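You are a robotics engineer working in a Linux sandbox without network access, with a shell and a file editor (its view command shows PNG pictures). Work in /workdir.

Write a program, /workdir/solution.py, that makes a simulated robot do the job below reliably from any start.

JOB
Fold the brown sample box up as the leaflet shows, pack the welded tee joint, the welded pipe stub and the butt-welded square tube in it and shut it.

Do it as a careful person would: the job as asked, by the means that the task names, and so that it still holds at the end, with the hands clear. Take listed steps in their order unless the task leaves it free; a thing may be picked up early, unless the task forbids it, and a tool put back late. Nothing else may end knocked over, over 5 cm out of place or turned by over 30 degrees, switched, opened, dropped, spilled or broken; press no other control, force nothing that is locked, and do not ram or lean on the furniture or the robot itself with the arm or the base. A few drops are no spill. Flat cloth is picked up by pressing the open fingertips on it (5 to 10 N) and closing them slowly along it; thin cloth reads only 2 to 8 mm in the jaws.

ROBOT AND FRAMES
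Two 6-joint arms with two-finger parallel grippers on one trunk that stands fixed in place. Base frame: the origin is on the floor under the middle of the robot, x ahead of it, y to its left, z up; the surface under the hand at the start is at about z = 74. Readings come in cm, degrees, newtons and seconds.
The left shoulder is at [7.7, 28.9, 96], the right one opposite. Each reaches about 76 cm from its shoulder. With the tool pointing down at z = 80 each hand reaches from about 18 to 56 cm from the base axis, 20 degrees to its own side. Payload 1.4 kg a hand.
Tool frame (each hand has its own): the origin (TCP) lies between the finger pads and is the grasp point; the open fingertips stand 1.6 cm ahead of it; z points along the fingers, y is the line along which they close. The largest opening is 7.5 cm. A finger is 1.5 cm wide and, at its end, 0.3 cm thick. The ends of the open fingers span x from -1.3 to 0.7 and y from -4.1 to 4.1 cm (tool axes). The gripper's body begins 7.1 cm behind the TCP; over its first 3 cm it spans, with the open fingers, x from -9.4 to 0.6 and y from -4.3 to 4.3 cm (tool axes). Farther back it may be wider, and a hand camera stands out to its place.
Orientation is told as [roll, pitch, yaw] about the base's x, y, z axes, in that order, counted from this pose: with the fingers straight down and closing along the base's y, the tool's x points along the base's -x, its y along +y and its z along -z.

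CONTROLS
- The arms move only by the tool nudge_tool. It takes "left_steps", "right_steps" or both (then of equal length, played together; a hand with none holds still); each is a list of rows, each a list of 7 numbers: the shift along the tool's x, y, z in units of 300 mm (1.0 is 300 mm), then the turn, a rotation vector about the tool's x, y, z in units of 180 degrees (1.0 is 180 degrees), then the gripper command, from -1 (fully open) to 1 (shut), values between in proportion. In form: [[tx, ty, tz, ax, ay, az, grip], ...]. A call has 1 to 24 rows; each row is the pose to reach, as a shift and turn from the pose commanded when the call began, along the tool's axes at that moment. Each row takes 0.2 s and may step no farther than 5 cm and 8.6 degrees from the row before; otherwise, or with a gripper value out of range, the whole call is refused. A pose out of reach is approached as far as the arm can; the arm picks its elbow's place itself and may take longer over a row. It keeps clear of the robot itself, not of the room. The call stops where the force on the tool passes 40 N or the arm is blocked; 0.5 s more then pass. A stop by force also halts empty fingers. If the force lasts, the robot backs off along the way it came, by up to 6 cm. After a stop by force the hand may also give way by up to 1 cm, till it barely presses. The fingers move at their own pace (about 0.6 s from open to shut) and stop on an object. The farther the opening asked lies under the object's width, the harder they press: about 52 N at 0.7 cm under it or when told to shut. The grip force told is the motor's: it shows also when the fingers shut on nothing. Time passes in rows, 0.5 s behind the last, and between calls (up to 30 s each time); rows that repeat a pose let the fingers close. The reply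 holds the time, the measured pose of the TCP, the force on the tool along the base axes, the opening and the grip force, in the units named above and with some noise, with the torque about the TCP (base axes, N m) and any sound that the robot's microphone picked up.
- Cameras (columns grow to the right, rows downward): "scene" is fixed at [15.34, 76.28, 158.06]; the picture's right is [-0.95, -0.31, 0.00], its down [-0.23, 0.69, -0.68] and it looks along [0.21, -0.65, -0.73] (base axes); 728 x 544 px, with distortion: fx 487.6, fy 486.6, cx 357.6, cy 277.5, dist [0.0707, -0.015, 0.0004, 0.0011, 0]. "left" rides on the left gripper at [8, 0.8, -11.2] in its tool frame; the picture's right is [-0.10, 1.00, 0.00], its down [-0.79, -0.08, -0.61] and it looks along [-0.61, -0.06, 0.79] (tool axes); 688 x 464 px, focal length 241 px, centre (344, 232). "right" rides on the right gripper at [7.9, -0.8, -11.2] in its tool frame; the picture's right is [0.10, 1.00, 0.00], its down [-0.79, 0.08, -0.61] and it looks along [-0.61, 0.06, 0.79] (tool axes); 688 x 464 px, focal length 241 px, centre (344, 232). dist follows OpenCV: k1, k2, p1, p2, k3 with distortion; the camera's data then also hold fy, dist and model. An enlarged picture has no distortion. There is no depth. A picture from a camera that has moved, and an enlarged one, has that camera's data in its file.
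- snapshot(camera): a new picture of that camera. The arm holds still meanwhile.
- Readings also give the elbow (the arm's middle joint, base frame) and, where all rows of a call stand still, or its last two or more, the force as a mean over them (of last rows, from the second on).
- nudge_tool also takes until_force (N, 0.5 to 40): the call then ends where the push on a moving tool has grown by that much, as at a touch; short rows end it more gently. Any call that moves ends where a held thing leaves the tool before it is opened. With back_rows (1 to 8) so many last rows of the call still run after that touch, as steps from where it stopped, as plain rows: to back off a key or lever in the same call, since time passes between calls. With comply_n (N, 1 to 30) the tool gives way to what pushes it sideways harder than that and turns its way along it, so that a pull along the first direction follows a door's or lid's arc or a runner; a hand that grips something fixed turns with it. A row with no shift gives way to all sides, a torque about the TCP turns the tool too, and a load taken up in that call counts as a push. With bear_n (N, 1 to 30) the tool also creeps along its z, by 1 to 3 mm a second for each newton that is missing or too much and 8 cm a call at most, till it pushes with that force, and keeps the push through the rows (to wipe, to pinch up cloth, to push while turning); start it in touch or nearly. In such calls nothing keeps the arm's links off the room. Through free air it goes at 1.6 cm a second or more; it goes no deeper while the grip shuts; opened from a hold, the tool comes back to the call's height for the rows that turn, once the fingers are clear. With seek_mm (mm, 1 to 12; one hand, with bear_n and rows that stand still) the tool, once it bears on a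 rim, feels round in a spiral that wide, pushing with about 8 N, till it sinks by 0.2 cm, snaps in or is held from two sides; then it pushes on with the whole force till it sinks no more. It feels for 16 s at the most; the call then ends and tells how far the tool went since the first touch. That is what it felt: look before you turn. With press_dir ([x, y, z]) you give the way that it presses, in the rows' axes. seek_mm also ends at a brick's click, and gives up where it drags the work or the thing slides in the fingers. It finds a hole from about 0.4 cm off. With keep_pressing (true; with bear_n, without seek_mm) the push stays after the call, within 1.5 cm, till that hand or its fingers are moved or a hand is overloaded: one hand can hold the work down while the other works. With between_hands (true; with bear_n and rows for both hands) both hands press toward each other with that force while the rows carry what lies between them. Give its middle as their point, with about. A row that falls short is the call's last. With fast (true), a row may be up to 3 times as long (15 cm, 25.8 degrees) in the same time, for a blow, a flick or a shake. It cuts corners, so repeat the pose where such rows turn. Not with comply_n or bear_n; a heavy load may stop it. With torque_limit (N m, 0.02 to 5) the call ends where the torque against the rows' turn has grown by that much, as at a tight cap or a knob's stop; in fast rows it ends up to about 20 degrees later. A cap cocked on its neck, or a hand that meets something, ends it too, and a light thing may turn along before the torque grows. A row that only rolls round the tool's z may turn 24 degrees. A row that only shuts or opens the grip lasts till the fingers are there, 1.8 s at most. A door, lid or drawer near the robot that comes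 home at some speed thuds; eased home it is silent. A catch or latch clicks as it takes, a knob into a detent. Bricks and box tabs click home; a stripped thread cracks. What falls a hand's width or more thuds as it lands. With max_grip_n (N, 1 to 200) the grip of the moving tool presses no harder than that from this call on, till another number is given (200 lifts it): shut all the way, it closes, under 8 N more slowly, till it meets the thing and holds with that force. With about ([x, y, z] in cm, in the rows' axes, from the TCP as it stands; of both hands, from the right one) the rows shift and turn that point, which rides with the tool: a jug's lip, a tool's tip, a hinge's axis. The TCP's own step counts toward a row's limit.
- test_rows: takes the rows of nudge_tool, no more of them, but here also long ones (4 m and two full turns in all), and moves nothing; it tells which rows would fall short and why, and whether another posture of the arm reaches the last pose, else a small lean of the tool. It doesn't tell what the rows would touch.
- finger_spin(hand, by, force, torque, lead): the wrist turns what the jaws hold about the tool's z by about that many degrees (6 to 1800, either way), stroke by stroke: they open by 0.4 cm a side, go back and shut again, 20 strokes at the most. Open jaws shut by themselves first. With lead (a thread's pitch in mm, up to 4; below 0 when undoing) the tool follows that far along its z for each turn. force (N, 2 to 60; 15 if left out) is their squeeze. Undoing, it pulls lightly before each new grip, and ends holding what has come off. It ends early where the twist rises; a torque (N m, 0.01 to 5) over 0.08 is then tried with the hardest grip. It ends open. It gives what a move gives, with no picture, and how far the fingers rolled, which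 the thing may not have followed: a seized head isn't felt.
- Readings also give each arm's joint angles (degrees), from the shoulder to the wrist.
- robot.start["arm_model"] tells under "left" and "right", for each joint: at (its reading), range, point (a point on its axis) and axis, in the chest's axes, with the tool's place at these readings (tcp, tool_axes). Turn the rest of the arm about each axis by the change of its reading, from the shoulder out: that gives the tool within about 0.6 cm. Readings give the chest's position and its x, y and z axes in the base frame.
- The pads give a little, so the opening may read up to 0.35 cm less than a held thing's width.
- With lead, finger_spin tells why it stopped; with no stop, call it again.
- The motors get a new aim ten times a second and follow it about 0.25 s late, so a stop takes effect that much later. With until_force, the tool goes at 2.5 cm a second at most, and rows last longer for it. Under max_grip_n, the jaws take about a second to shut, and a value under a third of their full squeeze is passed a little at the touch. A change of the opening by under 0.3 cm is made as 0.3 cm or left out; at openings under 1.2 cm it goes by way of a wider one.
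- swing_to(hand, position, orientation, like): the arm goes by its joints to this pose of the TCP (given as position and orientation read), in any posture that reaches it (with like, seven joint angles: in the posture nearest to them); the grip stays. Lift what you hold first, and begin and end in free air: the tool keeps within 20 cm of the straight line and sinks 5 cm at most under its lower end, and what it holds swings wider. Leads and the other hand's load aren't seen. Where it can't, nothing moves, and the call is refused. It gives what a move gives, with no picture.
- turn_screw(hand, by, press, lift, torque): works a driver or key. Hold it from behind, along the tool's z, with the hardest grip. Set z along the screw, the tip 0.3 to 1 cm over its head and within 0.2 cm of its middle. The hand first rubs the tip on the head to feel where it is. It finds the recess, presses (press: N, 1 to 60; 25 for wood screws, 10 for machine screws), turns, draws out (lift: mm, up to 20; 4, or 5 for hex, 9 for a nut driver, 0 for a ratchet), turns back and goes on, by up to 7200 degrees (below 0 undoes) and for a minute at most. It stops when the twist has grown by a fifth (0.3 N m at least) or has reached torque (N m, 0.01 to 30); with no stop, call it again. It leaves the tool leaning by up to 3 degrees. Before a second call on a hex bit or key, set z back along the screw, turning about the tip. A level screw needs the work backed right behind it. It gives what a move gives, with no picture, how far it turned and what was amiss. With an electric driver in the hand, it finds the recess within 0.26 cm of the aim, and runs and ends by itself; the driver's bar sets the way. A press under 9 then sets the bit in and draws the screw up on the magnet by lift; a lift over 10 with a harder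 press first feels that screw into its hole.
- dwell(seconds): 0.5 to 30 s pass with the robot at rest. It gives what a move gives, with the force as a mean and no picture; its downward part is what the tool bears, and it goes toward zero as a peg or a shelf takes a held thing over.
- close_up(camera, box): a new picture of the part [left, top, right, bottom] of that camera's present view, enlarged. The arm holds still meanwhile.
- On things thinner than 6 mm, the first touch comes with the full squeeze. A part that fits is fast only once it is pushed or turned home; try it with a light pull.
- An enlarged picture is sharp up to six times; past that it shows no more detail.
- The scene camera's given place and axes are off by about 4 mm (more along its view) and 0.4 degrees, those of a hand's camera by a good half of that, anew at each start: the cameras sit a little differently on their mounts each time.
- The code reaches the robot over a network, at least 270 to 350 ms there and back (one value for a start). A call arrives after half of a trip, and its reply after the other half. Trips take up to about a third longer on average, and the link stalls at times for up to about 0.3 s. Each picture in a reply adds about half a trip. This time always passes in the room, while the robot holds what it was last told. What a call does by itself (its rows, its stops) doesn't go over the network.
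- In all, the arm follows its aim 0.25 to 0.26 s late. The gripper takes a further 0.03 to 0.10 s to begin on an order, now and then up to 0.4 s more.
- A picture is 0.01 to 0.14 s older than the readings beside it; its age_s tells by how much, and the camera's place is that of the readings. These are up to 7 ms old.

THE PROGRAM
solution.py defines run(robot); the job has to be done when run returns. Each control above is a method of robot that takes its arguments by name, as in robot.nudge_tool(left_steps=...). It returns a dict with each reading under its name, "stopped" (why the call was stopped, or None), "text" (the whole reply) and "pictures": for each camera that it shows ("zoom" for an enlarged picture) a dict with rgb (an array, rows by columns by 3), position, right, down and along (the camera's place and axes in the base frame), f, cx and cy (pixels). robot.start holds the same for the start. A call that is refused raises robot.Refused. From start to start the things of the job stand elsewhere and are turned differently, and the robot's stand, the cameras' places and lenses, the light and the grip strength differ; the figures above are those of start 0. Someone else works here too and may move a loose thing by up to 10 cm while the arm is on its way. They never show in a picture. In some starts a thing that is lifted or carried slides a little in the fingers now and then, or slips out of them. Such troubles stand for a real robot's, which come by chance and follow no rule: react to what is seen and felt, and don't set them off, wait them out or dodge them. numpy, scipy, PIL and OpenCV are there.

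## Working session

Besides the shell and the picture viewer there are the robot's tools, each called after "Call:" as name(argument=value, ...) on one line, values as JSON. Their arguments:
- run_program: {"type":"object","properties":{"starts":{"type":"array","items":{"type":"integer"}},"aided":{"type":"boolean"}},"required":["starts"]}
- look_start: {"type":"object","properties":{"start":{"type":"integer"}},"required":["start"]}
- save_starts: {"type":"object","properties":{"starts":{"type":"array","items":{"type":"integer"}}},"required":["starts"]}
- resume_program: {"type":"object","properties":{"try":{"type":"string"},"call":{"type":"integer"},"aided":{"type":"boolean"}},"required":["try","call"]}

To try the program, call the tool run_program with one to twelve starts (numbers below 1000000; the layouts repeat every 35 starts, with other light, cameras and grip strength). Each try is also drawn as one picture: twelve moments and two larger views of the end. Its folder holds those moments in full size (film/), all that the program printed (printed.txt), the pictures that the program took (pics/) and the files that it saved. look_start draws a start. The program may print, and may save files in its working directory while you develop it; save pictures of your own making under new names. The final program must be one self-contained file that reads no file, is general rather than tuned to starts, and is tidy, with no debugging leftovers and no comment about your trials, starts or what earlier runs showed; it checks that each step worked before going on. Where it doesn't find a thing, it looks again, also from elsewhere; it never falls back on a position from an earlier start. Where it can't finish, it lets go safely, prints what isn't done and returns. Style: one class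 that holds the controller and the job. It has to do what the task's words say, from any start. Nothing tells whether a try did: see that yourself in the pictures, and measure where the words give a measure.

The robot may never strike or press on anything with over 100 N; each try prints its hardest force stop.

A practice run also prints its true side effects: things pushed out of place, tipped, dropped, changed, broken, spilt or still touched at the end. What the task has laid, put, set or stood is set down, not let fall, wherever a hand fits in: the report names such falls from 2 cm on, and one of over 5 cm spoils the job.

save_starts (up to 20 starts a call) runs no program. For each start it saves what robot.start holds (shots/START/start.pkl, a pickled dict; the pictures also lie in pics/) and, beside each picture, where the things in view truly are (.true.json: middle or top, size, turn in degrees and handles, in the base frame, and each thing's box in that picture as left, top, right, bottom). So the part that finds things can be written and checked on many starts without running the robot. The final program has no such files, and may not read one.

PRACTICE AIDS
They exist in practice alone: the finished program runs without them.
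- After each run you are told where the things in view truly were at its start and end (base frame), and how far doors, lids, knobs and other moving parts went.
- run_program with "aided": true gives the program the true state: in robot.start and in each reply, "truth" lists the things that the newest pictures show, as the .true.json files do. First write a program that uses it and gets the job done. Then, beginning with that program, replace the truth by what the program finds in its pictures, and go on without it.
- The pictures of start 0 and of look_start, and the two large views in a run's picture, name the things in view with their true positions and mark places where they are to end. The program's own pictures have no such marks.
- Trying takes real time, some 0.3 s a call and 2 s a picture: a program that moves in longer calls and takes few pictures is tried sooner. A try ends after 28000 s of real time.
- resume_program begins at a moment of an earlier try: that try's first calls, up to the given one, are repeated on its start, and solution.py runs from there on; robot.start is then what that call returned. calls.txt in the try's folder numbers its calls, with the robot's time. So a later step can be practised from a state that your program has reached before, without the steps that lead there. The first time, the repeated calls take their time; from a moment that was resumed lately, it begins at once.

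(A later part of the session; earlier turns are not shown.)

```bash
cd /workdir; cat src/c_see.py src/d_find.py
```

```text
    # ------------------------------------------------------------------ model of the box

    @staticmethod
    def border(name):
        """Corners, sides and outward normals of a panel's outline."""
        corners = np.array(PANELS[name][3], float)
        sides = np.roll(corners, -1, 0) - corners
        normals = sides[:, ::-1] * [1, -1] / np.linalg.norm(sides, axis=1)[:, None]
        return corners, sides, normals * np.sign(((corners - corners.mean(0)) * normals).sum())

    def within(self, panel, uv):
        corners, _, normals = self.borders[panel]
        return (uv @ normals.T < (corners * normals).sum(1)).all(-1)

    @staticmethod
    def hangs_on(name, ancestor):
        while name not in (None, ancestor):
            name = PANELS[name][0]
        return name is not None

    def edge_samples(self):
        """Rows (panel, u, v, outward u, outward v, is a crease) along all cut edges and creases."""
        samples = []
        for i, name in enumerate(NAMES):
            children = [j for j, other in enumerate(NAMES) if PANELS[other][0] == name]
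            for corner, side, normal in zip(*self.borders[i]):
                n = max(1, int(np.linalg.norm(side) / .6))
                for uv in corner + side * ((np.arange(n) + .5) / n)[:, None]:
                    if any(self.within(j, uv + .15 * normal) for j in children):
                        continue
                    if name == 'inner wall' and normal[1] < -.9 and 3.9 < abs(uv[0]) < 7.3:
                        uv = uv + .25 * normal
                    samples.append((i, *uv, *normal, normal @ PANELS[name][2] < -.999))
        samples += [(0, s * u, -8 - .2 * t, 0, t, 0)
                    for s in (-1, 1) for t in (-1, 1) for u in np.linspace(4.2, 7, 5)]
        return np.array(samples)

    def frames(self, state=None):
        """For each panel, the rotation and shift from the flat blank to the base frame."""
        state = self.state if state is None else state
        x, y, yaw = state[BOX]
        turns, shifts = [rot(Z, yaw)], [vec(x, y, TABLE + CARD / 2)]
        for name in NAMES[1:]:
            parent, crease, (du, dv), _ = PANELS[name]
            R, t = turns[NAMES.index(parent)], shifts[NAMES.index(parent)]
            fold, crease = rot((dv, -du, 0), state[CREASE[name]]), vec(*crease, 0)
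            turns.append(R @ fold)
            shifts.append(R @ (crease - fold @ crease) + t)
        return np.array(turns), np.array(shifts)

    def on(self, name, u, v, w=0.):
        """Base-frame place of the blank's point (u, v), w over the panel's middle plane."""
        turns, shifts = self.frames()
        return turns[NAMES.index(name)] @ vec(u, v, w) + shifts[NAMES.index(name)]

    def corners(self, state=None):
        return np.vstack([corners @ R[:, :2].T + t
                          for (corners, _, _), R, t in zip(self.borders, *self.frames(state))])

    def rim(self):
        """Points along all edges of the box."""
        return self.placed(self.frames(), self.edges[::3], 200 * Z)[0]

    def angle(self, name):
        return self.state[CREASE[name]]

    def expect(self, index, spread, value=None):
        """Forget what was known of some states, after the hands have moved them."""
        index = np.atleast_1d(index)
        self.covariance[index, :] = self.covariance[:, index] = 0
        self.covariance[index, index] = np.square(spread)
        if value is not None:
            self.state[index] = value

    def moved(self, by, creases=None):
        """The box may have slid so far, and these creases stand at about (angle, spread)."""
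        self.covariance[BOX, BOX] += np.square([by, by, 3 * by])
        for name, (angle, spread) in (creases or {}).items():
            self.expect(CREASE[name], spread, angle)

    def crossings(self, frames, eye, points):
        """For each panel, how far along eye -> point (1 at the point) the ray meets it."""
        found = np.full((len(NAMES), len(points)), np.inf)
        for i, (R, t) in enumerate(zip(*frames)):
            start, along = (eye - t) @ R, (points - eye) @ R
            s = -start[2] / np.where(abs(along[:, 2]) < 1e-9, 1e-9, along[:, 2])
            met = (s > 0) & self.within(i, start[:2] + along[:, :2] * s[:, None])
            found[i, met] = s[met]
        return found

    # ------------------------------------------------------------------ cameras

    @staticmethod
    def camera_axes(picture):
        return np.stack([picture['right'], picture['down'], picture['along']], 1)

    def camera(self, view, state=None):
        """The view with its camera's true place; 'twists' tells how each state moves that."""
        state = self.state if state is None else state
        name, twists = view['name'], np.zeros((STATES, 6))
        if name == 'scene':
            eye = view['position'] + state[SCENE[:3]]
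            axes = rot(state[SCENE[3:]]) @ self.camera_axes(view)
            twists[SCENE] = self.free_twists(np.eye(3), eye)
        else:
            offset, mount = self.mount[name]
            R = Rotation.from_matrix(self.camera_axes(view) @ mount.T).as_matrix()
            p, R, joints, places = self.truly(name, view['position'] - R @ offset, R, state)
            errors = state[ARM[name]]
            eye, axes = p + R @ (offset + errors[9:12]), R @ rot(errors[12:]) @ mount
            twists[ARM[name]] = np.vstack([self.twist(joints, places), np.eye(3, 6),
                                           self.free_twists(R.T, eye)])
            view = {**view, 'tool': (p, R)}
        return {**view, 'eye': eye, 'axes': axes, 'twists': twists}

    @staticmethod
    def twist(axis, through):
        """Velocity at the origin and spin of a turn by one degree."""
        return np.radians(np.concatenate([np.cross(through, axis), axis], -1))

    def free_twists(self, axes, centre):
        return np.vstack([np.c_[axes, np.zeros((3, 3))], self.twist(axes, centre)])

    @staticmethod
    def project(cam, points):
        local = (points - cam['eye']) @ cam['axes']
        x, y = local[..., 0] / local[..., 2], local[..., 1] / local[..., 2]
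        if 'dist' in cam:
            k1, k2, p1, p2, k3 = cam['dist']
            r2 = x * x + y * y
            gain = 1 + r2 * (k1 + r2 * (k2 + r2 * k3))
            x, y = (x * gain + 2 * p1 * x * y + p2 * (r2 + 2 * x * x),
                    y * gain + 2 * p2 * x * y + p1 * (r2 + 2 * y * y))
        return np.stack([cam['f'] * x + cam['cx'], cam.get('fy', cam['f']) * y + cam['cy']], -1)

    @staticmethod
    def rays(cam, pixels):
        xy = (pixels - vec(cam['cx'], cam['cy'])) / vec(cam['f'], cam.get('fy', cam['f']))
        if 'dist' in cam:
            xy = cv2.undistortPoints(xy.reshape(-1, 1, 2), np.eye(3),
                                     vec(*cam['dist'])).reshape(xy.shape)
        return xy @ cam['axes'][:, :2].T + cam['axes'][:, 2]

    def ground(self, cam, pixels, z=TABLE):
        rays = self.rays(cam, pixels)
        return cam['eye'] + rays * (z - cam['eye'][2]) / np.minimum(rays[..., 2:], -1e-3)

    @staticmethod
    def sample(image, pixels):
        return map_coordinates(image, [pixels[..., 1] - .5, pixels[..., 0] - .5],
                               order=1, mode='nearest')

    def clear_of_arms(self, cam):
        """Mask of the pixels that the robot's arms do not hide."""
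        mask = np.ones(cam['rgb'].shape[:2], np.uint8)
        for hand in HANDS:
            balls = self.body(hand, *self.reading(hand), self.width(hand))
            local = (balls[:, :3] - cam['eye']) @ cam['axes']
            ahead = local[:, 2] > np.maximum(2 * balls[:, 3], .5 * np.linalg.norm(local, axis=1))
            radii = cam['f'] * balls[ahead, 3] / local[ahead, 2]
            for pixel, radius in zip(self.project(cam, balls[ahead, :3]), radii):
                cv2.circle(mask, (int(pixel[0]), int(pixel[1])), int(radius), 0, -1)
        return mask

    def view(self, name, picture):
        """A picture with 'light' (log of red) and 'tone' (0 on card, -1 on the blue bench)."""
        view = {**picture, 'name': name, 'position': np.array(picture['position'])}
        view['clear'] = self.clear_of_arms(self.camera(view))
        rgb = cv2.GaussianBlur(picture['rgb'].astype(np.float32), (0, 0), .7) + 4
        warmth = cv2.GaussianBlur(np.log(rgb[..., 0] / rgb[..., 2]), (0, 0), .8)
        pixels = np.stack(np.meshgrid(np.arange(2., rgb.shape[1], 4),
                                      np.arange(2., rgb.shape[0], 4)), -1)
        spots = self.ground(self.camera(view), pixels)
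        bench = ((abs(spots[..., 0] - 45) < 30) & (abs(spots[..., 1] - 15) < 55)
                 & (rgb[2::4, 2::4].mean(2) > 55) & (view['clear'][2::4, 2::4] > 0))
        counts = np.histogram(warmth[2::4, 2::4][bench], 200, (-.7, 1.3))[0]
        counts = gaussian_filter(counts.astype(float), 3) + 1
        pairs = counts[94:164] * gaussian_filter(counts, 4)[30:100]
        card = .245 + np.argmax(pairs) / 100
        return {**view, 'light': np.log(rgb[..., 0]), 'tone': (warmth - card) / .64}

    def snapshot(self, name):
        return self.view(name, self.call('snapshot', camera=name)['pictures'][name])

    def close_up(self, points, margin=15):
        """The scene camera's enlarged picture of what lies round these points."""
        pixels = self.project(self.camera(self.scene), points)
        size = self.scene['rgb'].shape[1::-1]
        box = np.clip([pixels.min(0) - margin, pixels.max(0) + margin], 0, size)
        reply = self.call('close_up', camera='scene', box=box.astype(int).ravel().tolist())
        return self.view('scene', reply['pictures']['zoom'])

    # ------------------------------------------------------------------ fitting the model

    def placed(self, frames, edges, eye):
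        """Edge samples as the eye sees them: points, outward and face normals.

        A crease shows only where it is the rim of both its panels; elsewhere its normal is zero.
        """
        panels, creases = edges[:, 0].astype(int), edges[:, 5:] > 0
        turns, shifts = (part[panels] for part in frames)
        points = np.einsum('nij,nj->ni', turns[:, :, :2], edges[:, 1:3]) + shifts
        outward = np.einsum('nij,nj->ni', turns[:, :, :2], edges[:, 3:5])
        faces = turns[:, :, 2] * np.sign(((eye - points) * turns[:, :, 2]).sum(1))[:, None]
        along = np.cross(faces, outward)
        rim = np.cross(along, eye - points)
        rim /= np.linalg.norm(rim, axis=1)[:, None]
        parents = np.einsum('nij,nj->ni', frames[0][PARENTS[panels], :, :2], edges[:, 3:5])
        shows = (rim * parents).sum(1)[:, None] < -.03
        return (points + np.where(creases, rim, faces) * CARD / 2, np.where(creases, rim * shows, outward),
                np.where(creases, np.cross(rim, along), faces))

    def visible_edges(self, cam, frames, edges):
        """The samples in sight: rows, pixels, image normals, edge widths, and if card is behind."""
        points, outward, faces = self.placed(frames, edges, cam['eye'])
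        depth = (points - cam['eye']) @ cam['axes'][:, 2]
        ahead = (depth > 4) & outward.any(1)
        edges, points, outward, faces, depth = (a[ahead] for a in (edges, points, outward, faces, depth))
        pixels = self.project(cam, points)
        along = self.project(cam, points + .1 * np.cross(faces, outward)) - pixels
        normals = along[:, ::-1] * [1, -1] / np.linalg.norm(along, axis=1)[:, None]
        out = 10 * ((self.project(cam, points + .1 * outward) - pixels) * normals).sum(1)
        normals *= np.sign(out)[:, None]
        nearer = self.crossings(frames, cam['eye'], points - .1 * outward)
        panels = edges[:, 0].astype(int)
        nearer[[panels, np.where(edges[:, 5], PARENTS[panels], panels)], np.arange(len(edges))] = np.inf
        keep = ((pixels > 4).all(1) & (pixels < vec(*cam['light'].shape[::-1]) - 4).all(1)
                & (abs(out) > 1.2) & ~(nearer < 1 - .1 / depth).any(0)
                & (self.sample(cam['clear'], pixels) > 0))
        edges, pixels, normals = edges[keep], pixels[keep], normals[keep]
        thick = np.maximum(3, CARD * cam['f'] / depth[keep]) + 1
        if not len(edges):
            return edges, pixels, normals, thick, np.zeros(0, bool)
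        beyond = cam['eye'] + self.rays(cam, pixels + normals * (thick[:, None] + 1))
        return edges, pixels, normals, thick, np.isfinite(self.crossings(frames, cam['eye'], beyond)).any(0)

    def evidence(self, cam, pixels, normals, thick, on_card, offsets, sure):
        """How much the picture looks like a cut edge at these offsets along the normals."""
        def line(image, shift):
            reach = offsets + np.reshape(shift, (-1, 1))
            return self.sample(cam[image], pixels[:, None] + normals[:, None] * reach[..., None])

        drop = line('light', -.75) - line('light', .75)
        card, beyond = line('tone', -3) > -.3, line('tone', thick)
        bright = line('light', thick) - line('light', -3) > -.55
        free = card & ((beyond < -.75) | (sure & bright & (beyond < -.3)))
        outline = free * (np.maximum(drop, 0) + .3 * (line('tone', -1) - line('tone', 1)))
        overlap = (card & (beyond > -.3) & sure) * np.maximum(drop, -.6 * drop)
        return np.where(on_card[:, None], overlap, outline)

    def slopes(self, cam, frames, edges, points, normals):
        """How the samples move along their image normals with each state and with the camera."""
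        local = (points - cam['eye']) @ cam['axes']
        pull = np.c_[normals, -(normals * local[:, :2]).sum(1) / local[:, 2]]
        pull = cam['f'] / local[:, 2:] * pull @ cam['axes'].T
        wrench = np.c_[pull, np.cross(points, pull)]
        turns, shifts = frames
        slopes = -wrench @ cam['twists'].T
        slopes[:, BOX] = wrench @ self.free_twists(np.eye(3), shifts[0])[[0, 1, 5]].T
        hinges = np.array([self.twist(R @ vec(dv, -du, 0), R @ vec(*crease, 0) + t)
                           for R, t, (_, crease, (du, dv), _) in zip(turns, shifts, PANELS.values())])
        slopes[:, BOX[-1] + 1:] = wrench @ hinges[1:].T * self.carried_by[edges[:, 0].astype(int)]
        return np.c_[slopes, -wrench @ self.free_twists(np.eye(3), cam['eye']).T]

    def fit(self, view, state, covariance, samples):
        """Pull the model's edges onto the picture's. Returns state, covariance, matches, tries."""
        shake = np.square([.05, .05, .05, .15, .15, .15]) * (.1 if view['name'] == 'scene' else 1)
        prior = np.diag(np.r_[np.zeros(STATES), shake])
        prior[:STATES, :STATES] = covariance
        stiffness, known = np.linalg.inv(prior), prior
        mean = guess = np.r_[state, np.zeros(6)]

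        def model():
            cam = self.camera(view, guess)
            cam.update(eye=cam['eye'] + guess[-6:-3], axes=rot(guess[-3:]) @ cam['axes'])
            return cam, self.frames(guess)

        for doubt in (1, .5, .25, .1, .03, .01, 0, 0):
            cam, frames = model()
            edges, pixels, normals, thick, on_card = self.visible_edges(cam, frames, samples)
            if len(edges) < 6:
                return state, covariance, 0, 0
            J = self.slopes(cam, frames, edges, self.placed(frames, edges, cam['eye'])[0], normals)
            reach = np.minimum(2 + 2.5 * np.sqrt((J @ (known + doubt ** 2 * prior) * J).sum(1)), 45)
            offsets = reach[:, None] * np.linspace(-1, 1, int(np.clip(3 * reach.max(), 11, 91)))
            score = self.evidence(cam, pixels, normals, thick, on_card, offsets, reach[:, None] < 8)
            near = np.minimum(score, .3 + .2 * score) * (1 - .5 * (offsets / reach[:, None]) ** 2)
            found = offsets[np.arange(len(edges)), np.argmax(near, 1)]
            offsets = found[:, None] + np.linspace(-1, 1, 9)
            score = self.evidence(cam, pixels, normals, thick, on_card, offsets, reach[:, None] < 8)
            peak = np.maximum(score - .8 * score.max(1)[:, None], 1e-9)
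            targets = pixels + normals * ((offsets * peak).sum(1) / peak.sum(1))[:, None]
            trust = (score.max(1) > .05) * np.clip(score.max(1) / .2, 0, 1) * np.where(on_card, .5, 1)
            for narrowing in (2, 4, 6):
                points = self.placed(frames, edges, cam['eye'])[0]
                miss = ((self.project(cam, points) - targets) * normals).sum(1)
                J = self.slopes(cam, frames, edges, points, normals)
                scale = np.maximum(.8, reach / narrowing)
                weight = trust / (1 + (miss / scale) ** 2) ** 2 / (2 * scale) ** 2
                known = np.linalg.inv(stiffness + J.T @ (J * weight[:, None]))
                guess = guess - known @ (J.T @ (weight * miss) + stiffness @ (guess - mean))
                cam, frames = model()
        matches = int(((trust > 0) & (abs(miss) < 1.3)).sum())
        return guess[:STATES], known[:STATES, :STATES], matches, np.where(on_card, .4, 1).sum()

    def outline(self, cam, frames, shrink=1):
        """Mask of the pixels that the model's card covers."""
        mask = np.zeros(cam['light'][::shrink, ::shrink].shape, np.uint8)
        for (corners, _, _), R, t in zip(self.borders, *frames):
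            ring = corners @ R[:, :2].T + t
            ring = (ring[:, None] + (np.roll(ring, -1, 0) - ring)[:, None]
                    * np.arange(0, 1, .1)[:, None]).reshape(-1, 3)
            ring = ring[(ring - cam['eye']) @ cam['axes'][:, 2] > 2]
            if len(ring) > 2:
                pixels = (self.project(cam, ring) - .5) / shrink
                cv2.fillPoly(mask, [np.round(16 * pixels).astype(np.int32)], 1, shift=4)
        return mask

    def agreement(self, cam, frames):
        """The share of the bands just inside and outside the outline that look as they should."""
        mask = self.outline(cam, frames)
        inner = cv2.erode(mask, np.ones((5, 5))) - cv2.erode(mask, np.ones((13, 13)))
        outer = cv2.dilate(mask, np.ones((17, 17))) - cv2.dilate(mask, np.ones((9, 9)))
        card = (cam['tone'] > -.2) & (cam['light'] > 4.3) & (cam['clear'] > 0)
        bench = (cam['tone'] < -.8) & (cam['clear'] > 0)
        right = card[inner > 0].sum() + bench[outer > 0].sum()
        return right / (1 + right + bench[inner > 0].sum() + card[outer > 0].sum())

    # ------------------------------------------------------------------ looking

    def find_fingertips(self, view):
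        """Correct the hand camera's mount by where the fingertips show in its picture."""
        hand = view['name']
        depth = np.linspace(.15, 2, 8)
        ridge = np.c_[.45 + 0 * depth, .3 + .23 * depth, 1.6 - depth]
        end = np.c_[np.linspace(.3, -.8, 8), np.zeros(8), np.full(8, 1.6)]
        cap = np.c_[np.full(4, .5), np.linspace(.05, .25, 4), np.full(4, 1.55)]
        shifts = np.stack(np.meshgrid(*[np.arange(-13, 13.1, .5)] * 2), -1).reshape(-1, 2)
        for side in (-1, 1):
            cam = self.camera(view)
            p, R = cam['tool']
            lines = [p + (line + Y * self.width(hand) / 2) * [1, side, 1] @ R.T
                     for line in (ridge, end, cap)]
            lines = [self.project(cam, line) for line in lines]
            middle = np.vstack(lines[:2]).mean(0)
            normals = [unit((line[-1] - line[0])[::-1] * [1, -1]) for line in lines]
            normals = np.vstack([[n * np.sign(n @ (line.mean(0) - middle))] * len(line)
                                 for n, line in zip(normals, lines)])
            pixels = np.vstack(lines) + shifts[:, None]
            contrast = (self.sample(cam['light'], pixels + normals)
                        - self.sample(cam['light'], pixels - normals))
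            best = np.argmax(np.minimum(contrast, .3 + .3 * contrast).sum(1))
            if np.percentile(contrast[best], 20) < .12:
                continue
            tips = np.tile(p + R @ vec(.5, side * self.width(hand) / 2, 1.6), (2, 1))
            slopes = self.slopes(cam, self.frames(), np.zeros((2, 6)), tips, np.eye(2))
            J = np.zeros((2, STATES))
            J[:, ARM[hand][9:]] = slopes[:, ARM[hand][9:]]
            gain = self.covariance @ J.T @ np.linalg.inv(J @ self.covariance @ J.T + .5 * np.eye(2))
            self.state = self.state + gain @ shifts[best]
            self.covariance = self.covariance - gain @ J @ self.covariance

    def top_view(self, cam, image, z=TABLE):
        """The image laid on the bench, one pixel to a cm, with PLAN_CORNER at index (0, 0)."""
        x, y = np.meshgrid(*map(np.arange, PLAN_SIZE), indexing='ij')
        points = np.stack([x, y, 0 * x], -1) + vec(*PLAN_CORNER, z)
        local = (points - cam['eye']) @ cam['axes']
        pixels = self.project(cam, points)
        seen = ((local[..., 2] > .5 * np.linalg.norm(local, axis=-1)) & (pixels > 0).all(-1)
                & (pixels < image.shape[::-1]).all(-1))
        return seen * self.sample(image, np.nan_to_num(pixels))

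    def silhouette(self, cam, yaw):
        """The bench that the box would hide from a camera, as a plan centred on the box."""
        state, eye, shape = self.state.copy(), cam['eye'], np.zeros((81, 81), np.uint8)
        state[BOX[2]] = yaw
        for (corners, _, _), R, t in zip(self.borders, *self.frames(state)):
            ring = corners @ R[:, :2].T + t
            ring = eye + (ring - eye) * (eye[2] - TABLE) / np.maximum(eye[2] - ring[:, 2:], 4)
            cv2.fillPoly(shape, [np.int32(16 * (ring[:, 1::-1] - state[BOX][1::-1] + 40))], 1, shift=4)
        return np.float32(1.5 * shape - .5 * cv2.dilate(shape, np.ones((7, 7))))

    def search(self, views, turn):
        """Try the box's shape at every place on the bench, turned by up to `turn` either way."""
        cams, votes = [self.camera(view) for view in views], []
        for cam in cams:
            card = (abs(cam['tone']) < .15) & (cam['light'] > 4.4)
            plan = self.top_view(cam, (card - 2. * (cam['tone'] < -.8)) * cam['clear'])
            votes.append(cv2.copyMakeBorder(np.float32(plan), *[40] * 4, cv2.BORDER_CONSTANT))
        best = (-np.inf,)
        for yaw in self.state[BOX[2]] + np.arange(-turn, turn, 3):
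            scores = sum(cv2.matchTemplate(plan, self.silhouette(cam, yaw), cv2.TM_CCORR)
                         for cam, plan in zip(cams, votes))
            _, score, _, (j, i) = cv2.minMaxLoc(scores)
            best = max(best, (score, i + PLAN_CORNER[0], j + PLAN_CORNER[1], yaw))
        self.expect(BOX, [1.5, 1.5, 4], best[1:])

    def absorb(self, view, samples):
        """Fit the model to a picture, and keep the result if the picture bears it out."""
        state, covariance, matches, tries = self.fit(view, self.state, self.covariance, samples)
        good = matches >= max(6, .5 * tries)
        if good:
            self.state, self.covariance = state, covariance
        return matches * good

    def find_blank(self, views):
        self.search(views, 180)
        return sum(self.absorb(view, self.edges) > 40 for view in views) >= 2

    def support(self, cams, state, samples):
        """How well the pictures show these edges where the state puts them."""
        frames, total = self.frames(state), 0.
        for cam in cams:
            _, pixels, normals, thick, on_card = self.visible_edges(cam, frames, samples)
            if len(pixels):
                score = self.evidence(cam, pixels, normals, thick, on_card, np.arange(-2, 2.1, .5)[None], True)
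                total += (np.minimum(score.max(1) / .2, 1) - np.where(on_card, .25, .4)).sum()
        return total

    def scan(self, cams, spreads, samples):
        """Try some creases at all the angles that they may have. Returns the best, and how well they show."""
        expected, spread = vec(*map(self.angle, spreads)), vec(*spreads.values())
        grid = np.stack(np.meshgrid(*[np.arange(max(-6, a - 3 * s), min(150, a + 3 * s), 1 + len(spreads))
                                      for a, s in zip(expected, spread)]), -1)
        scores = np.apply_along_axis(
            lambda angles: self.support(cams, self.bent(dict(zip(spreads, angles))), samples), -1, grid)
        scores = gaussian_filter(scores, .7) - 1.5 * (((grid - expected) / spread) ** 2).sum(-1)
        return grid[np.unravel_index(scores.argmax(), scores.shape)], scores.max()

    def track(self, views):
        """Bring the model up to date: first the box's place, then each crease that has moved."""
        spread = {name: np.sqrt(self.covariance[i, i]) for name, i in CREASE.items()}
        doubtful = [name for name in CREASE if spread[name] > 3.5]

        def carried(names):
            return self.carried_by[self.edges[:, 0].astype(int)][:, np.isin(NAMES[1:], names)].any(1)

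        renewed = carried(doubtful)
        matches = [self.absorb(view, self.edges[~renewed]) for view in views]
        cams = [self.camera(view) for view in views]
        for name in CREASE:
            group = {other: spread[other] for other in doubtful if name in (other, PANELS[other][0])}
            group = group if name in group and len(group) < 3 else {name: spread[name]} if name in group else {}
            doubtful = [other for other in doubtful if other not in group]
            own = carried([name]) & ~carried(doubtful)
            suspect = (self.angle(name) > 10 and .05 < spread[name] <= 3.5 and sum(matches) > 50
                       and self.support(cams, self.state, self.edges[own]) < 0)
            if group or suspect:
                angles, shown = self.scan(cams, group or {name: 12}, self.edges[own])
                if group or shown > 5:
                    self.expect([CREASE[other] for other in group or [name]], 3, angles)
                    renewed |= own
        return [count + self.absorb(view, self.edges[renewed]) for count, view in zip(matches, views)]

    def look(self, hand):
        """See where the box and its flaps are, and where the hand is beside them."""
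        self.covariance[ARM[hand][:9], ARM[hand][:9]] += np.square([.05] * 3 + [.2] * 3 + [.08] * 3)
        views = [self.close_up(self.corners()), self.snapshot(hand)]
        before = self.state.copy(), self.covariance.copy()
        if sum(self.track(views)) < 50:
            self.state, self.covariance = before
            views = [self.snapshot('scene'), views[1]]
            self.search(views, 45)
            if sum(self.track(views)) < 50:
                raise Trouble('the box is not seen')


    def approach(self, hand, goal, width=None, floor=6):
        """Travel to a command near the box and look again before touching it."""
        self.travel(hand, goal, width, floor)
        before = self.state[BOX]
        self.look(hand)
        if np.linalg.norm((self.state[BOX] - before) * [1, 1, .3]) > 3:
            raise Trouble('the box is not where it was')
```

```bash
cd /workdir; cat src/d_room.py src/e_fold.py src/f_plan.py
```

```text
    # ------------------------------------------------------------------ the bench and the samples

    def sample_mask(self, cam, kind, pose, window):
        """How surely each pixel of a window shows steel, with a sample at (x, y, yaw).

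        Upright faces mirror the bench, so that only the upward ones can be counted on."""
        rows, columns = window
        mask = np.zeros((rows.stop - rows.start, columns.stop - columns.start), np.float32)
        for corners, weight in ((slice(None), .25), (slice(1, None, 2), 1)):
            for piece in SAMPLES[kind]:
                pixels = self.project(cam, piece[corners] @ rot(Z, pose[2]).T + vec(*pose[:2], TABLE))
                hull = cv2.convexHull(np.int32(16 * (pixels - [columns.start + .5, rows.start + .5])))
                cv2.fillConvexPoly(mask, hull, weight, shift=4)
        return mask

    def fit_sample(self, cam, steel, window, centre):
        """For each kind of sample, the place where its outline best covers the steel in a window."""
        bare = cam['clear'][window] * (1 - steel)

        def overlap(kind, pose):
            mask = self.sample_mask(cam, kind, pose, window)
            return steel[mask > 0].sum() / (steel.sum() + (mask * bare).sum())

        found = {}
        for kind in SAMPLES:
            pose = max((vec(*centre, yaw) for yaw in range(0, 180, 15)), key=lambda pose: overlap(kind, pose))
            for size in (.8, .8, .4, .4, .4, .2, .2, .1):
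                for step in np.diag([size, size, 12 * size]):
                    pose = max((pose, pose - step, pose + step), key=lambda pose: overlap(kind, pose))
            found[kind] = SimpleNamespace(kind=kind, centre=pose[:2], yaw=pose[2], match=overlap(kind, pose))
        return found

    def find_samples(self, view):
        """The grey patches on the blue bench or on card, each with its fits as a sample."""
        cam = self.camera(view)
        tone, light = cam['tone'], cam['light']
        bench = np.float32(tone < -.85)
        level = gaussian_filter(light * bench, 25) / (gaussian_filter(bench, 25) + 1e-6)
        on_card = self.outline(cam, self.frames()) > 0
        steel = np.where(on_card, -tone / .4, (tone + .9 + .45 * np.clip(light - level, -.7, .3)) / .35)
        steel = np.clip(steel, 0, 1) * (tone < -.15) * cam['clear']
        patches = cv2.morphologyEx(np.uint8(steel > .55), cv2.MORPH_OPEN, np.ones((4, 4)))
        _, labels, boxes, middles = cv2.connectedComponentsWithStats(
            cv2.morphologyEx(patches, cv2.MORPH_CLOSE, np.ones((3, 3))))
        parts = []
        for label, ((left, top, width, height, area), middle) in enumerate(zip(boxes, middles)):
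            x, y, _ = centre = self.ground(cam, middle + .5, TABLE + 1.1)
            scale = cam['f'] / ((centre - cam['eye']) @ cam['axes'][:, 2])
            whole = min(left, top, labels.shape[1] - left - width, len(labels) - top - height) > 1
            on_bench = self.bench_edge < x < 78 and self.bench_end < y < 55
            if not (whole and on_bench and scale > 4.5 and 6 < area / scale ** 2 < 65):
                continue
            pad = int(1.5 * scale)
            window = (slice(max(top - pad, 0), min(top + height + pad, len(labels))),
                      slice(max(left - pad, 0), min(left + width + pad, labels.shape[1])))
            near = cv2.dilate(np.uint8(labels[window] == label), np.ones((5, 5))) > 0
            around = (bench[window] > 0) | (steel[window] < .3) & (on_card[window] | (tone[window] < -.5))
            if around[~near].mean() > .5 and cam['clear'][window][near].mean() > .92:
                parts.append(self.fit_sample(cam, steel[window] * near, window, centre[:2]))
        return parts

    def map_bench(self, views):
        """Find the bench's near edge and right end, and how far each spot is from what stands on it."""
        free, seen = np.zeros((2, *PLAN_SIZE), bool)
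        for cam in map(self.camera, views):
            blue = (cam['tone'] < -.72) & (cam['light'] < np.median(cam['light'][cam['tone'] < -.85]) + .7)
            card = cv2.dilate(self.outline(cam, self.frames()), np.ones((9, 9))) > 0
            free |= self.top_view(cam, np.float32(blue & (cam['clear'] > 0) | card)) > .5
            seen |= self.top_view(cam, np.float32(cam['clear'])) > .5
        x, y = np.meshgrid(*(corner + np.arange(size) for corner, size in zip(PLAN_CORNER, PLAN_SIZE)), indexing='ij')
        _, labels, boxes, _ = cv2.connectedComponentsWithStats(
            cv2.morphologyEx(np.uint8(free), cv2.MORPH_OPEN, np.ones((3, 3))))
        bench = labels == 1 + boxes[1:, 4].argmax()
        self.bench_edge = np.percentile([x[bench[:, j], j].min() for j in np.flatnonzero(bench.sum(0) > 8)], 25)
        self.bench_end = np.percentile([y[i, bench[i]].min() for i in np.flatnonzero(bench.sum(1) > 8)], 20)
        taken = seen & ~free & (x > self.bench_edge + 25) & (y > self.bench_end + 5)
        taken = cv2.morphologyEx(np.uint8(taken), cv2.MORPH_OPEN, np.ones((3, 3)))
        _, labels, boxes, _ = cv2.connectedComponentsWithStats(taken)
        taken = (taken > 0) & (boxes[labels, 4] > 60) | (x == x.max())
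        self.room = distance_transform_edt(~taken) - distance_transform_edt(taken)

    # ------------------------------------------------------------------ folding one flap

    def flap(self, name, offset, camera):
        """A flap seen from a place along its crease; the hand's camera is on side `camera`."""
        parent, (u, v), (du, dv), _ = PANELS[name]
        turns, shifts = self.frames()
        R, t = turns[NAMES.index(parent)], shifts[NAMES.index(parent)]
        out, up = R @ vec(du, dv, 0), R[:, 2]
        back = camera * np.cross(out, up)

        def way(angle):
            return out * cos(angle) + up * sin(angle)

        def axes(angle, lean=0):
            return tool_axes(-way(angle) * cos(lean) - back * sin(lean), back)

        def pad(width):
            """End of the outer pad (width > 0) or the inner one (width < 0)."""
            return TIP + Y * np.sign(axes(90)[:, 1] @ out) * width / 2 - .3 * X

        return SimpleNamespace(name=name, hinge=R @ vec(u, v, 0) + t + offset * back, out=out, up=up,
                               length=FLAPS.get(name, [0])[0], back=back, way=way, axes=axes, pad=pad)

    def touch_down(self, hand, point, R, at, push, load_at=None):
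        """Come down gently on a surface and bear on it."""
        self.move({hand: [self.aim(hand, point - .4 * Z, R, at)]}, step=.5, hold=1)
        load_at = at if load_at is None else load_at
        landed = self.point(hand, load_at)
        self.move({hand: [self.aim(hand, landed, R, load_at, -push * Z)]}, step=1, hold=1)

    def straddle(self, hand, flap, angle, inset, push):
        """Bear on the card `inset` behind a crease, with the other finger beyond the flap's edge."""
        outside = flap.length * cos(angle) + .65
        width, R = min(OPEN, outside + inset), flap.axes(86)
        start = flap.hinge + outside * flap.out - CARD / 2 * Z
        above = self.aim(hand, start + (1.5 + flap.length * sin(angle)) * Z, R, flap.pad(width))
        near = self.aim(hand, start + 1.3 * Z, R, flap.pad(width))
        self.move({hand: [(*above, width), above, near]}, step=1.5, hold=1)
        self.settle(hand, near)
        self.touch_down(hand, start, R, flap.pad(width), push, flap.pad(-width * .6))
        return width, self.point(hand, flap.pad(-width))

    def break_crease(self, hand, flap, angle, inset, roll=34, push=22):
        """Bend a low flap up: one finger bears down behind the crease, the other lifts the edge."""
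        width, pivot = self.straddle(hand, flap, angle, inset, push)
        reach, force = flap.length * cos(angle), -Z * push - 5 * flap.out
        self.move({hand: [(*self.aim(hand, pivot + .2 * w * flap.out, flap.axes(86), flap.pad(-.6 * w), force), w)
                          for w in (width, reach - .1)]}, hold=5, max_grip_n=12.5)
        width = self.width(hand)
        self.note('closed', hand)
        pivot = self.point(hand, flap.pad(-width))
        way = [(*self.aim(hand, pivot, flap.axes(90 + a), flap.pad(-width + a / 130),
                          force * np.interp(a, [14, 40], [1, .7])), reach - .5)
               for a in np.linspace(-4, roll, 8)]
        way.append(self.aim(hand, pivot, flap.axes(90 + roll), flap.pad(-width), force / 2))
        self.move({hand: way}, turn=8)
        self.note('rolled', hand)
        pivot, width = self.point(hand, flap.pad(-self.width(hand))), min(OPEN, width + 1)
        self.move({hand: [(*self.aim(hand, pivot, flap.axes(90 + roll / 2), flap.pad(-width), -2 * Z), width),
                          self.aim(hand, pivot + 6 * Z, flap.axes(90), flap.pad(-width))]}, max_grip_n=200)

    def grab(self, hand, flap, angle, push=18):
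        """Shut the jaws on a half-raised flap, which stands it up. Returns how deep it is held."""
        width, pivot = self.straddle(hand, flap, angle, .6, push)
        R, along, across = flap.axes(87), flap.way(87), flap.way(-3)

        def edge(a):
            return flap.hinge + flap.length * flap.way(a) + CARD / 2 * flap.way(a - 90)

        lap = edge(angle)[2] - TABLE
        contact = min(CARD + lap * np.tan(np.radians(87 - angle)), flap.length)
        flex = pivot - (edge(angle) - lap * along + across * (.65 - width))
        way = [(*self.command[hand], width)]
        for w in np.r_[steps(width - .65, contact, .4), steps(contact, .6, .3), 0]:
            a = max(angle, 87 - atan2(max(w - CARD, 0), lap))
            share = np.interp(a, [30, 65], [1, .3])
            pad = edge(a) - lap * along - across * w + share * flex
            way.append((*self.aim(hand, pad, R, flap.pad(-w), -Z * push * share), w))
        self.move({hand: way}, hold=3, max_grip_n=200)
        self.note('grabbed', hand, lap)
        return lap

    def swing(self, hand, flap, lap, angles):
        """Turn a flap that is held `lap` deep about its crease."""
        self.move({hand: [self.aim(hand, flap.hinge + (flap.length - lap) * flap.way(a),
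                                   flap.axes(a), flap.pad(0), -3 * Z) for a in angles]}, turn=5, hold=1)

    def press_over(self, hand, flap, angle, wait, goal=170, roll=30, push=20):
        """Over-fold a raised flap: one finger holds the card down, the other closes over the flap."""
        width, pivot = self.straddle(hand, flap, angle, flap.length + .4, push)
        shut = (width - flap.length * cos(angle) - .65) * sin(goal) / sin(goal - roll) + .1
        way = [(-3, width)] + [(a, width - a / roll) for a in steps(0, roll, 4)]
        way += [(roll, w) for w in steps(width - 1, shut, .4)] + [(roll, shut)] * 3
        way = [(*self.aim(hand, pivot, flap.axes(90 + a), flap.pad(-w + a / 130),
                          -push * Z - flap.out * np.interp(w, [shut, 3, 5], [2, 4, 1])), w) for a, w in way]
        self.move({hand: way}, turn=4, max_grip_n=25)
        self.call('dwell', seconds=wait)
        self.note('over', hand)
        self.move({hand: [(*self.aim(hand, pivot + rise * Z, flap.axes(90 + a), flap.pad(-w), -force * Z), w)
                          for a, w, rise, force in ((roll, width - 1.5, 0, push * .6), (0, width - 1, 0, 2),
                                                    (0, width - 1, flap.length + 2, 0))]},
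                  step=1.5, max_grip_n=200)

    def let_go(self, hand, width=3., back=5.):
        self.set_jaws(hand, width, hold=2)
        p, R = self.tool(hand)
        self.move({hand: [self.aim(hand, p - back * R[:, 2], R, 0 * TIP)]})

    # ------------------------------------------------------------------ holding the work down

    def hold_down(self, hand, spot, R, push, width=0):
        """Bear down with the fingertips at `spot` (u, v, height over the base), and stay there."""
        at = TIP + X * (.3 if R[2, 0] < 0 else -.9)
        self.approach(hand, self.aim(hand, self.on('base', *spot[:2], max(7, spot[2] + 2.5)), R, at), width)
        point = self.on('base', *spot)
        self.move({hand: [self.aim(hand, point + 1.5 * Z, R, at)]}, step=1.5, hold=1)
        self.touch_down(hand, point, R, at, push)

    def lift_off(self, hand, up=6):
        p, R = self.tool(hand)
        self.move({hand: [self.aim(hand, p, R, 0 * TIP), self.aim(hand, p + up * Z, R, 0 * TIP)]}, step=2)

    # ------------------------------------------------------------------ pinching and turning

    def bent(self, angles):
        """The state with some creases at other angles."""
        state = self.state.copy()
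        state[[CREASE[name] for name in angles]] = list(angles.values())
        return state

    @staticmethod
    def grip(name, uv, out, camera, lean=0):
        """A pinch on a panel at uv, from direction `out`, given in the blank's own axes."""
        out = vec(*out, 0)
        back = camera * np.cross(out, Z)
        return NAMES.index(name), vec(*uv, 0), tool_axes(-out * cos(lean) - back * sin(lean), back)

    def edge_grip(self, place, lap, lean=0):
        """The pinch on a flap's edge, `lap` deep."""
        name, offset, camera = place
        _, crease, out, _ = PANELS[name]
        spot = vec(*crease) + (FLAPS[name][0] - lap) * vec(*out) + offset * camera * vec(out[1], -out[0])
        return self.grip(name, spot, out, camera, lean)

    def slope(self, place):
        """How steeply a flap's edge stands over its crease."""
        flap = self.flap(*place)
        rise = self.gripped(self.edge_grip(place, 0))[0] - flap.hinge
        return atan2(rise[2], np.sign(rise @ flap.out) * np.linalg.norm(rise[:2]))

    def holds_card(self, hand):
        return .12 < self.width(hand) < .9

    def gripped(self, grip, state=None):
        """Place of the fingertips and tool axes for a pinch."""
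        panel, spot, axes = grip
        turns, shifts = self.frames(state)
        return turns[panel] @ spot + shifts[panel], turns[panel] @ axes

    def pinch(self, hand, grip, angles, width=4.):
        """Come down over a standing panel and shut the fingers, bringing creases to `angles`."""
        def ends():
            return self.gripped(grip)[0], *self.gripped(grip, self.bent(angles))

        here, there, R = ends()
        self.approach(hand, self.aim(hand, here - 5.5 * R[:, 2], R, PAD), width)
        here, there, R = ends()
        self.move({hand: [self.aim(hand, here - back * R[:, 2], R, PAD) for back in (3.5, 0)]}, step=1.5, hold=1)
        self.move({hand: [(*self.aim(hand, here + (there - here) * t, R, PAD), width * (1 - t))
                          for t in steps(0, 1, .2)]}, hold=3)
        self.note('pinched', hand)
        if not self.holds_card(hand):
            raise Trouble(f'the {NAMES[grip[0]]} was missed')

    def carry(self, hand, grip, states, push=1.5):
        """Take the box through these states by a pinched panel, bearing down on the bench."""
        self.move({hand: [self.aim(hand, *self.gripped(grip, state), PAD, -push * Z)
                          for state in states]}, turn=6, hold=1)

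    # ------------------------------------------------------------------ choosing how and where

    def displaced(self, places, points, axes=None):
        """Points (and tool axes) that ride with the box, if it stood at each of `places`."""
        x, y, yaw = self.state[BOX]
        turns = Rotation.from_euler('z', places[:, 2:] - yaw, degrees=True).as_matrix()
        points = (points - vec(x, y, 0)) @ np.swapaxes(turns, 1, 2) + places[:, None] * [1, 1, 0]
        return points if axes is None else (points, turns[:, None] @ axes)

    def free_places(self):
        """Places (x, y, yaw) to which the box can be slid without meeting anything."""
        here = self.state[BOX]
        places = np.stack(np.meshgrid(np.arange(30, 51, 1.5), np.arange(-2, 29, 3),
                                      np.arange(-28, 36, 7)), -1).reshape(-1, 3)
        places[:, 2] = here[2] + wrap(places[:, 2] - here[2], 180)
        rim = self.rim()

        def room(places):
            points = self.displaced(places, rim)
            return np.array([self.clearance(points).min(1), points[..., 0].mean(1) - self.bench_edge - 4])

        needed = np.minimum(room(here[None]) - .2, 1.5)
        free = [(room(here + (places - here) * t) >= needed).all(0) for t in (.25, .5, .75, 1)]
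        return places[np.all(free, 0)]

    def rate(self, option, places):
        """Score of a way of doing a step, for each place of the box."""
        points, axes = (np.array(part) for part in zip(*option.poses))
        ease = self.ease(option.hand, *self.displaced(places, points, axes), getattr(option, 'part', None)).min(1)
        return np.interp(ease, [-200, 8, 16], [-200, 8, 9]) - option.cost

    def bodies(self, option, place):
        """The arm's balls at the poses of each stage in which the two hands work side by side."""
        def body(point, axes):
            point, axes = self.displaced(place[None], point[None], axes[None])
            return self.body(option.hand, *self.aim(option.hand, point[0, 0], axes[0, 0], PAD), 3)

        return [np.vstack([body(*pose) for pose in stage]) for stage in option.stages]

    def best(self, places, costs, role, helper=None):
        """The best (score, place, way, way of the other hand); the two arms have to keep apart."""
        ways, aids = list(role()), list(helper()) if helper else []
        scores = np.array([self.rate(way, places) for way in ways])
        aid_scores = np.array([self.rate(aid, places) for aid in aids] or [np.full(len(places), 9)])
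        bounds = np.minimum(scores, aid_scores.max(0)) - costs
        order = np.dstack(np.unravel_index(np.argsort(-bounds, axis=None), bounds.shape))[0]
        i, k = order[0]
        best = (bounds[i, k] - 100 * bool(aids), places[k], ways[i],
                aids[aid_scores[:, k].argmax()] if aids else None)
        for i, k in order[:120 if aids else 0]:
            if bounds[i, k] <= best[0] or scores[i, k] < 0:
                break
            working = self.bodies(ways[i], places[k])
            for j in np.argsort(-aid_scores[:, k]):
                score = min(scores[i, k], aid_scores[j, k])
                if score - costs[k] <= best[0] or score < 0:
                    break
                gap = min(map(self.gap, working, self.bodies(aids[j], places[k])))
                score = min(score, 2.5 * gap) - costs[k]
                if score > best[0]:
                    best = (score, places[k], ways[i], aids[j])
        return best

    def choose(self, role, helper=None):
        """The best of the ways that `role` and `helper` list; the box is slid to where they go well."""
        for _ in range(3):
            here = self.state[BOX]
            places = np.vstack([here, self.free_places()])
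            effort = np.linalg.norm((places - here) * [1, 1, .3], axis=1)
            score, place, *_ = self.best(places, 3 * (effort > 0) + .15 * effort, role, helper)
            self.note('choose', None, score, place)
            if np.array_equal(place, here):
                break
            self.slide_box(place)
        score, _, way, aid = self.best(self.state[BOX][None], [0], role, helper)
        self.note('chose', None, way.hand, str(way.tag), str(aid and aid.tag), score)
        if score + way.cost < -1:
            raise Trouble('the box cannot be brought within reach')
        for hand in HANDS if helper else [OTHER[way.hand]]:
            self.park(hand)
        return (way, aid) if helper else way

    def ways_to_hold(self, hand, v, leans):
        """Ways to bear on the base at v, with the fingers pointing so many degrees towards the lid."""
        base = self.frames()[0][0]
        for camera, aside, lean in product((-1, 1), (-20, -10, 0, 10, 20), leans):
            R = tool_axes(base @ vec(tan(aside), tan(lean), -1), camera * base @ X)
            u = 2 * camera + aside / 10
            poses = [(self.on('base', u, v, height), R) for height in (0, 8)]
            yield SimpleNamespace(hand=hand, spot=(u, v, CARD / 2), R=R, poses=poses, stages=[poses[:1]],
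                                  cost=abs(aside) / 20, tag=(camera, aside, lean))

    def ways_to_slide(self):
        """Pinches on a raised side; as long as both lie flat, fingertips pressed on the base."""
        sides = [(name, su) for name, su in (('left side', -1), ('right side', 1)) if self.angle(name) > 45]
        grips = [(self.grip(name, (su * 13.3, v), (su, 0), camera, lean), {name: 88}, abs(lean) / 20 + abs(v) / 10)
                 for (name, su), v, camera, lean in product(sides, (-3, 0, 3), (-1, 1), (-20, 0, 20))]
        grips = grips or [((0, vec(u, v, CARD / 2), tool_axes(-Z, rot(Z, spin) @ X)), {}, abs(u) / 10)
                          for u, v, spin in product((-5, 0, 5), (0, 5), range(0, 360, 45))]
        for hand, (grip, angles, cost) in product(HANDS, grips):
            point, R = self.gripped(grip, self.bent(angles))
            yield SimpleNamespace(hand=hand, grip=grip, angles=angles, cost=cost, poses=[(point, R), (point + 6 * Z, R)])

    def slide_box(self, goal):
        """Slide the box to the place `goal`, or as far towards it as one grip goes."""
        here, ways = self.state[BOX], list(self.ways_to_slide())
        for share in (1, .6, .3):
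            places = here + np.linspace(0, share, 12)[:, None] * (goal - here)
            way = max(ways, key=lambda way: self.rate(way, places).min())
            if self.rate(way, places).min() > 1:
                break
        hand = way.hand
        self.park(OTHER[hand])
        if way.angles:
            self.pinch(hand, way.grip, way.angles)
        else:
            self.hold_down(hand, way.grip[1], way.poses[0][1], 9, OPEN)
        states = np.tile(self.bent(way.angles), (len(places), 1))
        states[:, BOX] = np.linspace(self.state[BOX], places[-1], len(places))
        self.carry(hand, way.grip, states, push=0 if way.angles else 9)
        self.let_go(hand, 4.5 if way.angles else OPEN, 6)
        self.state[BOX] = places[-1]
        self.moved(1.2)
        self.look(hand)
        self.note('slid')
```

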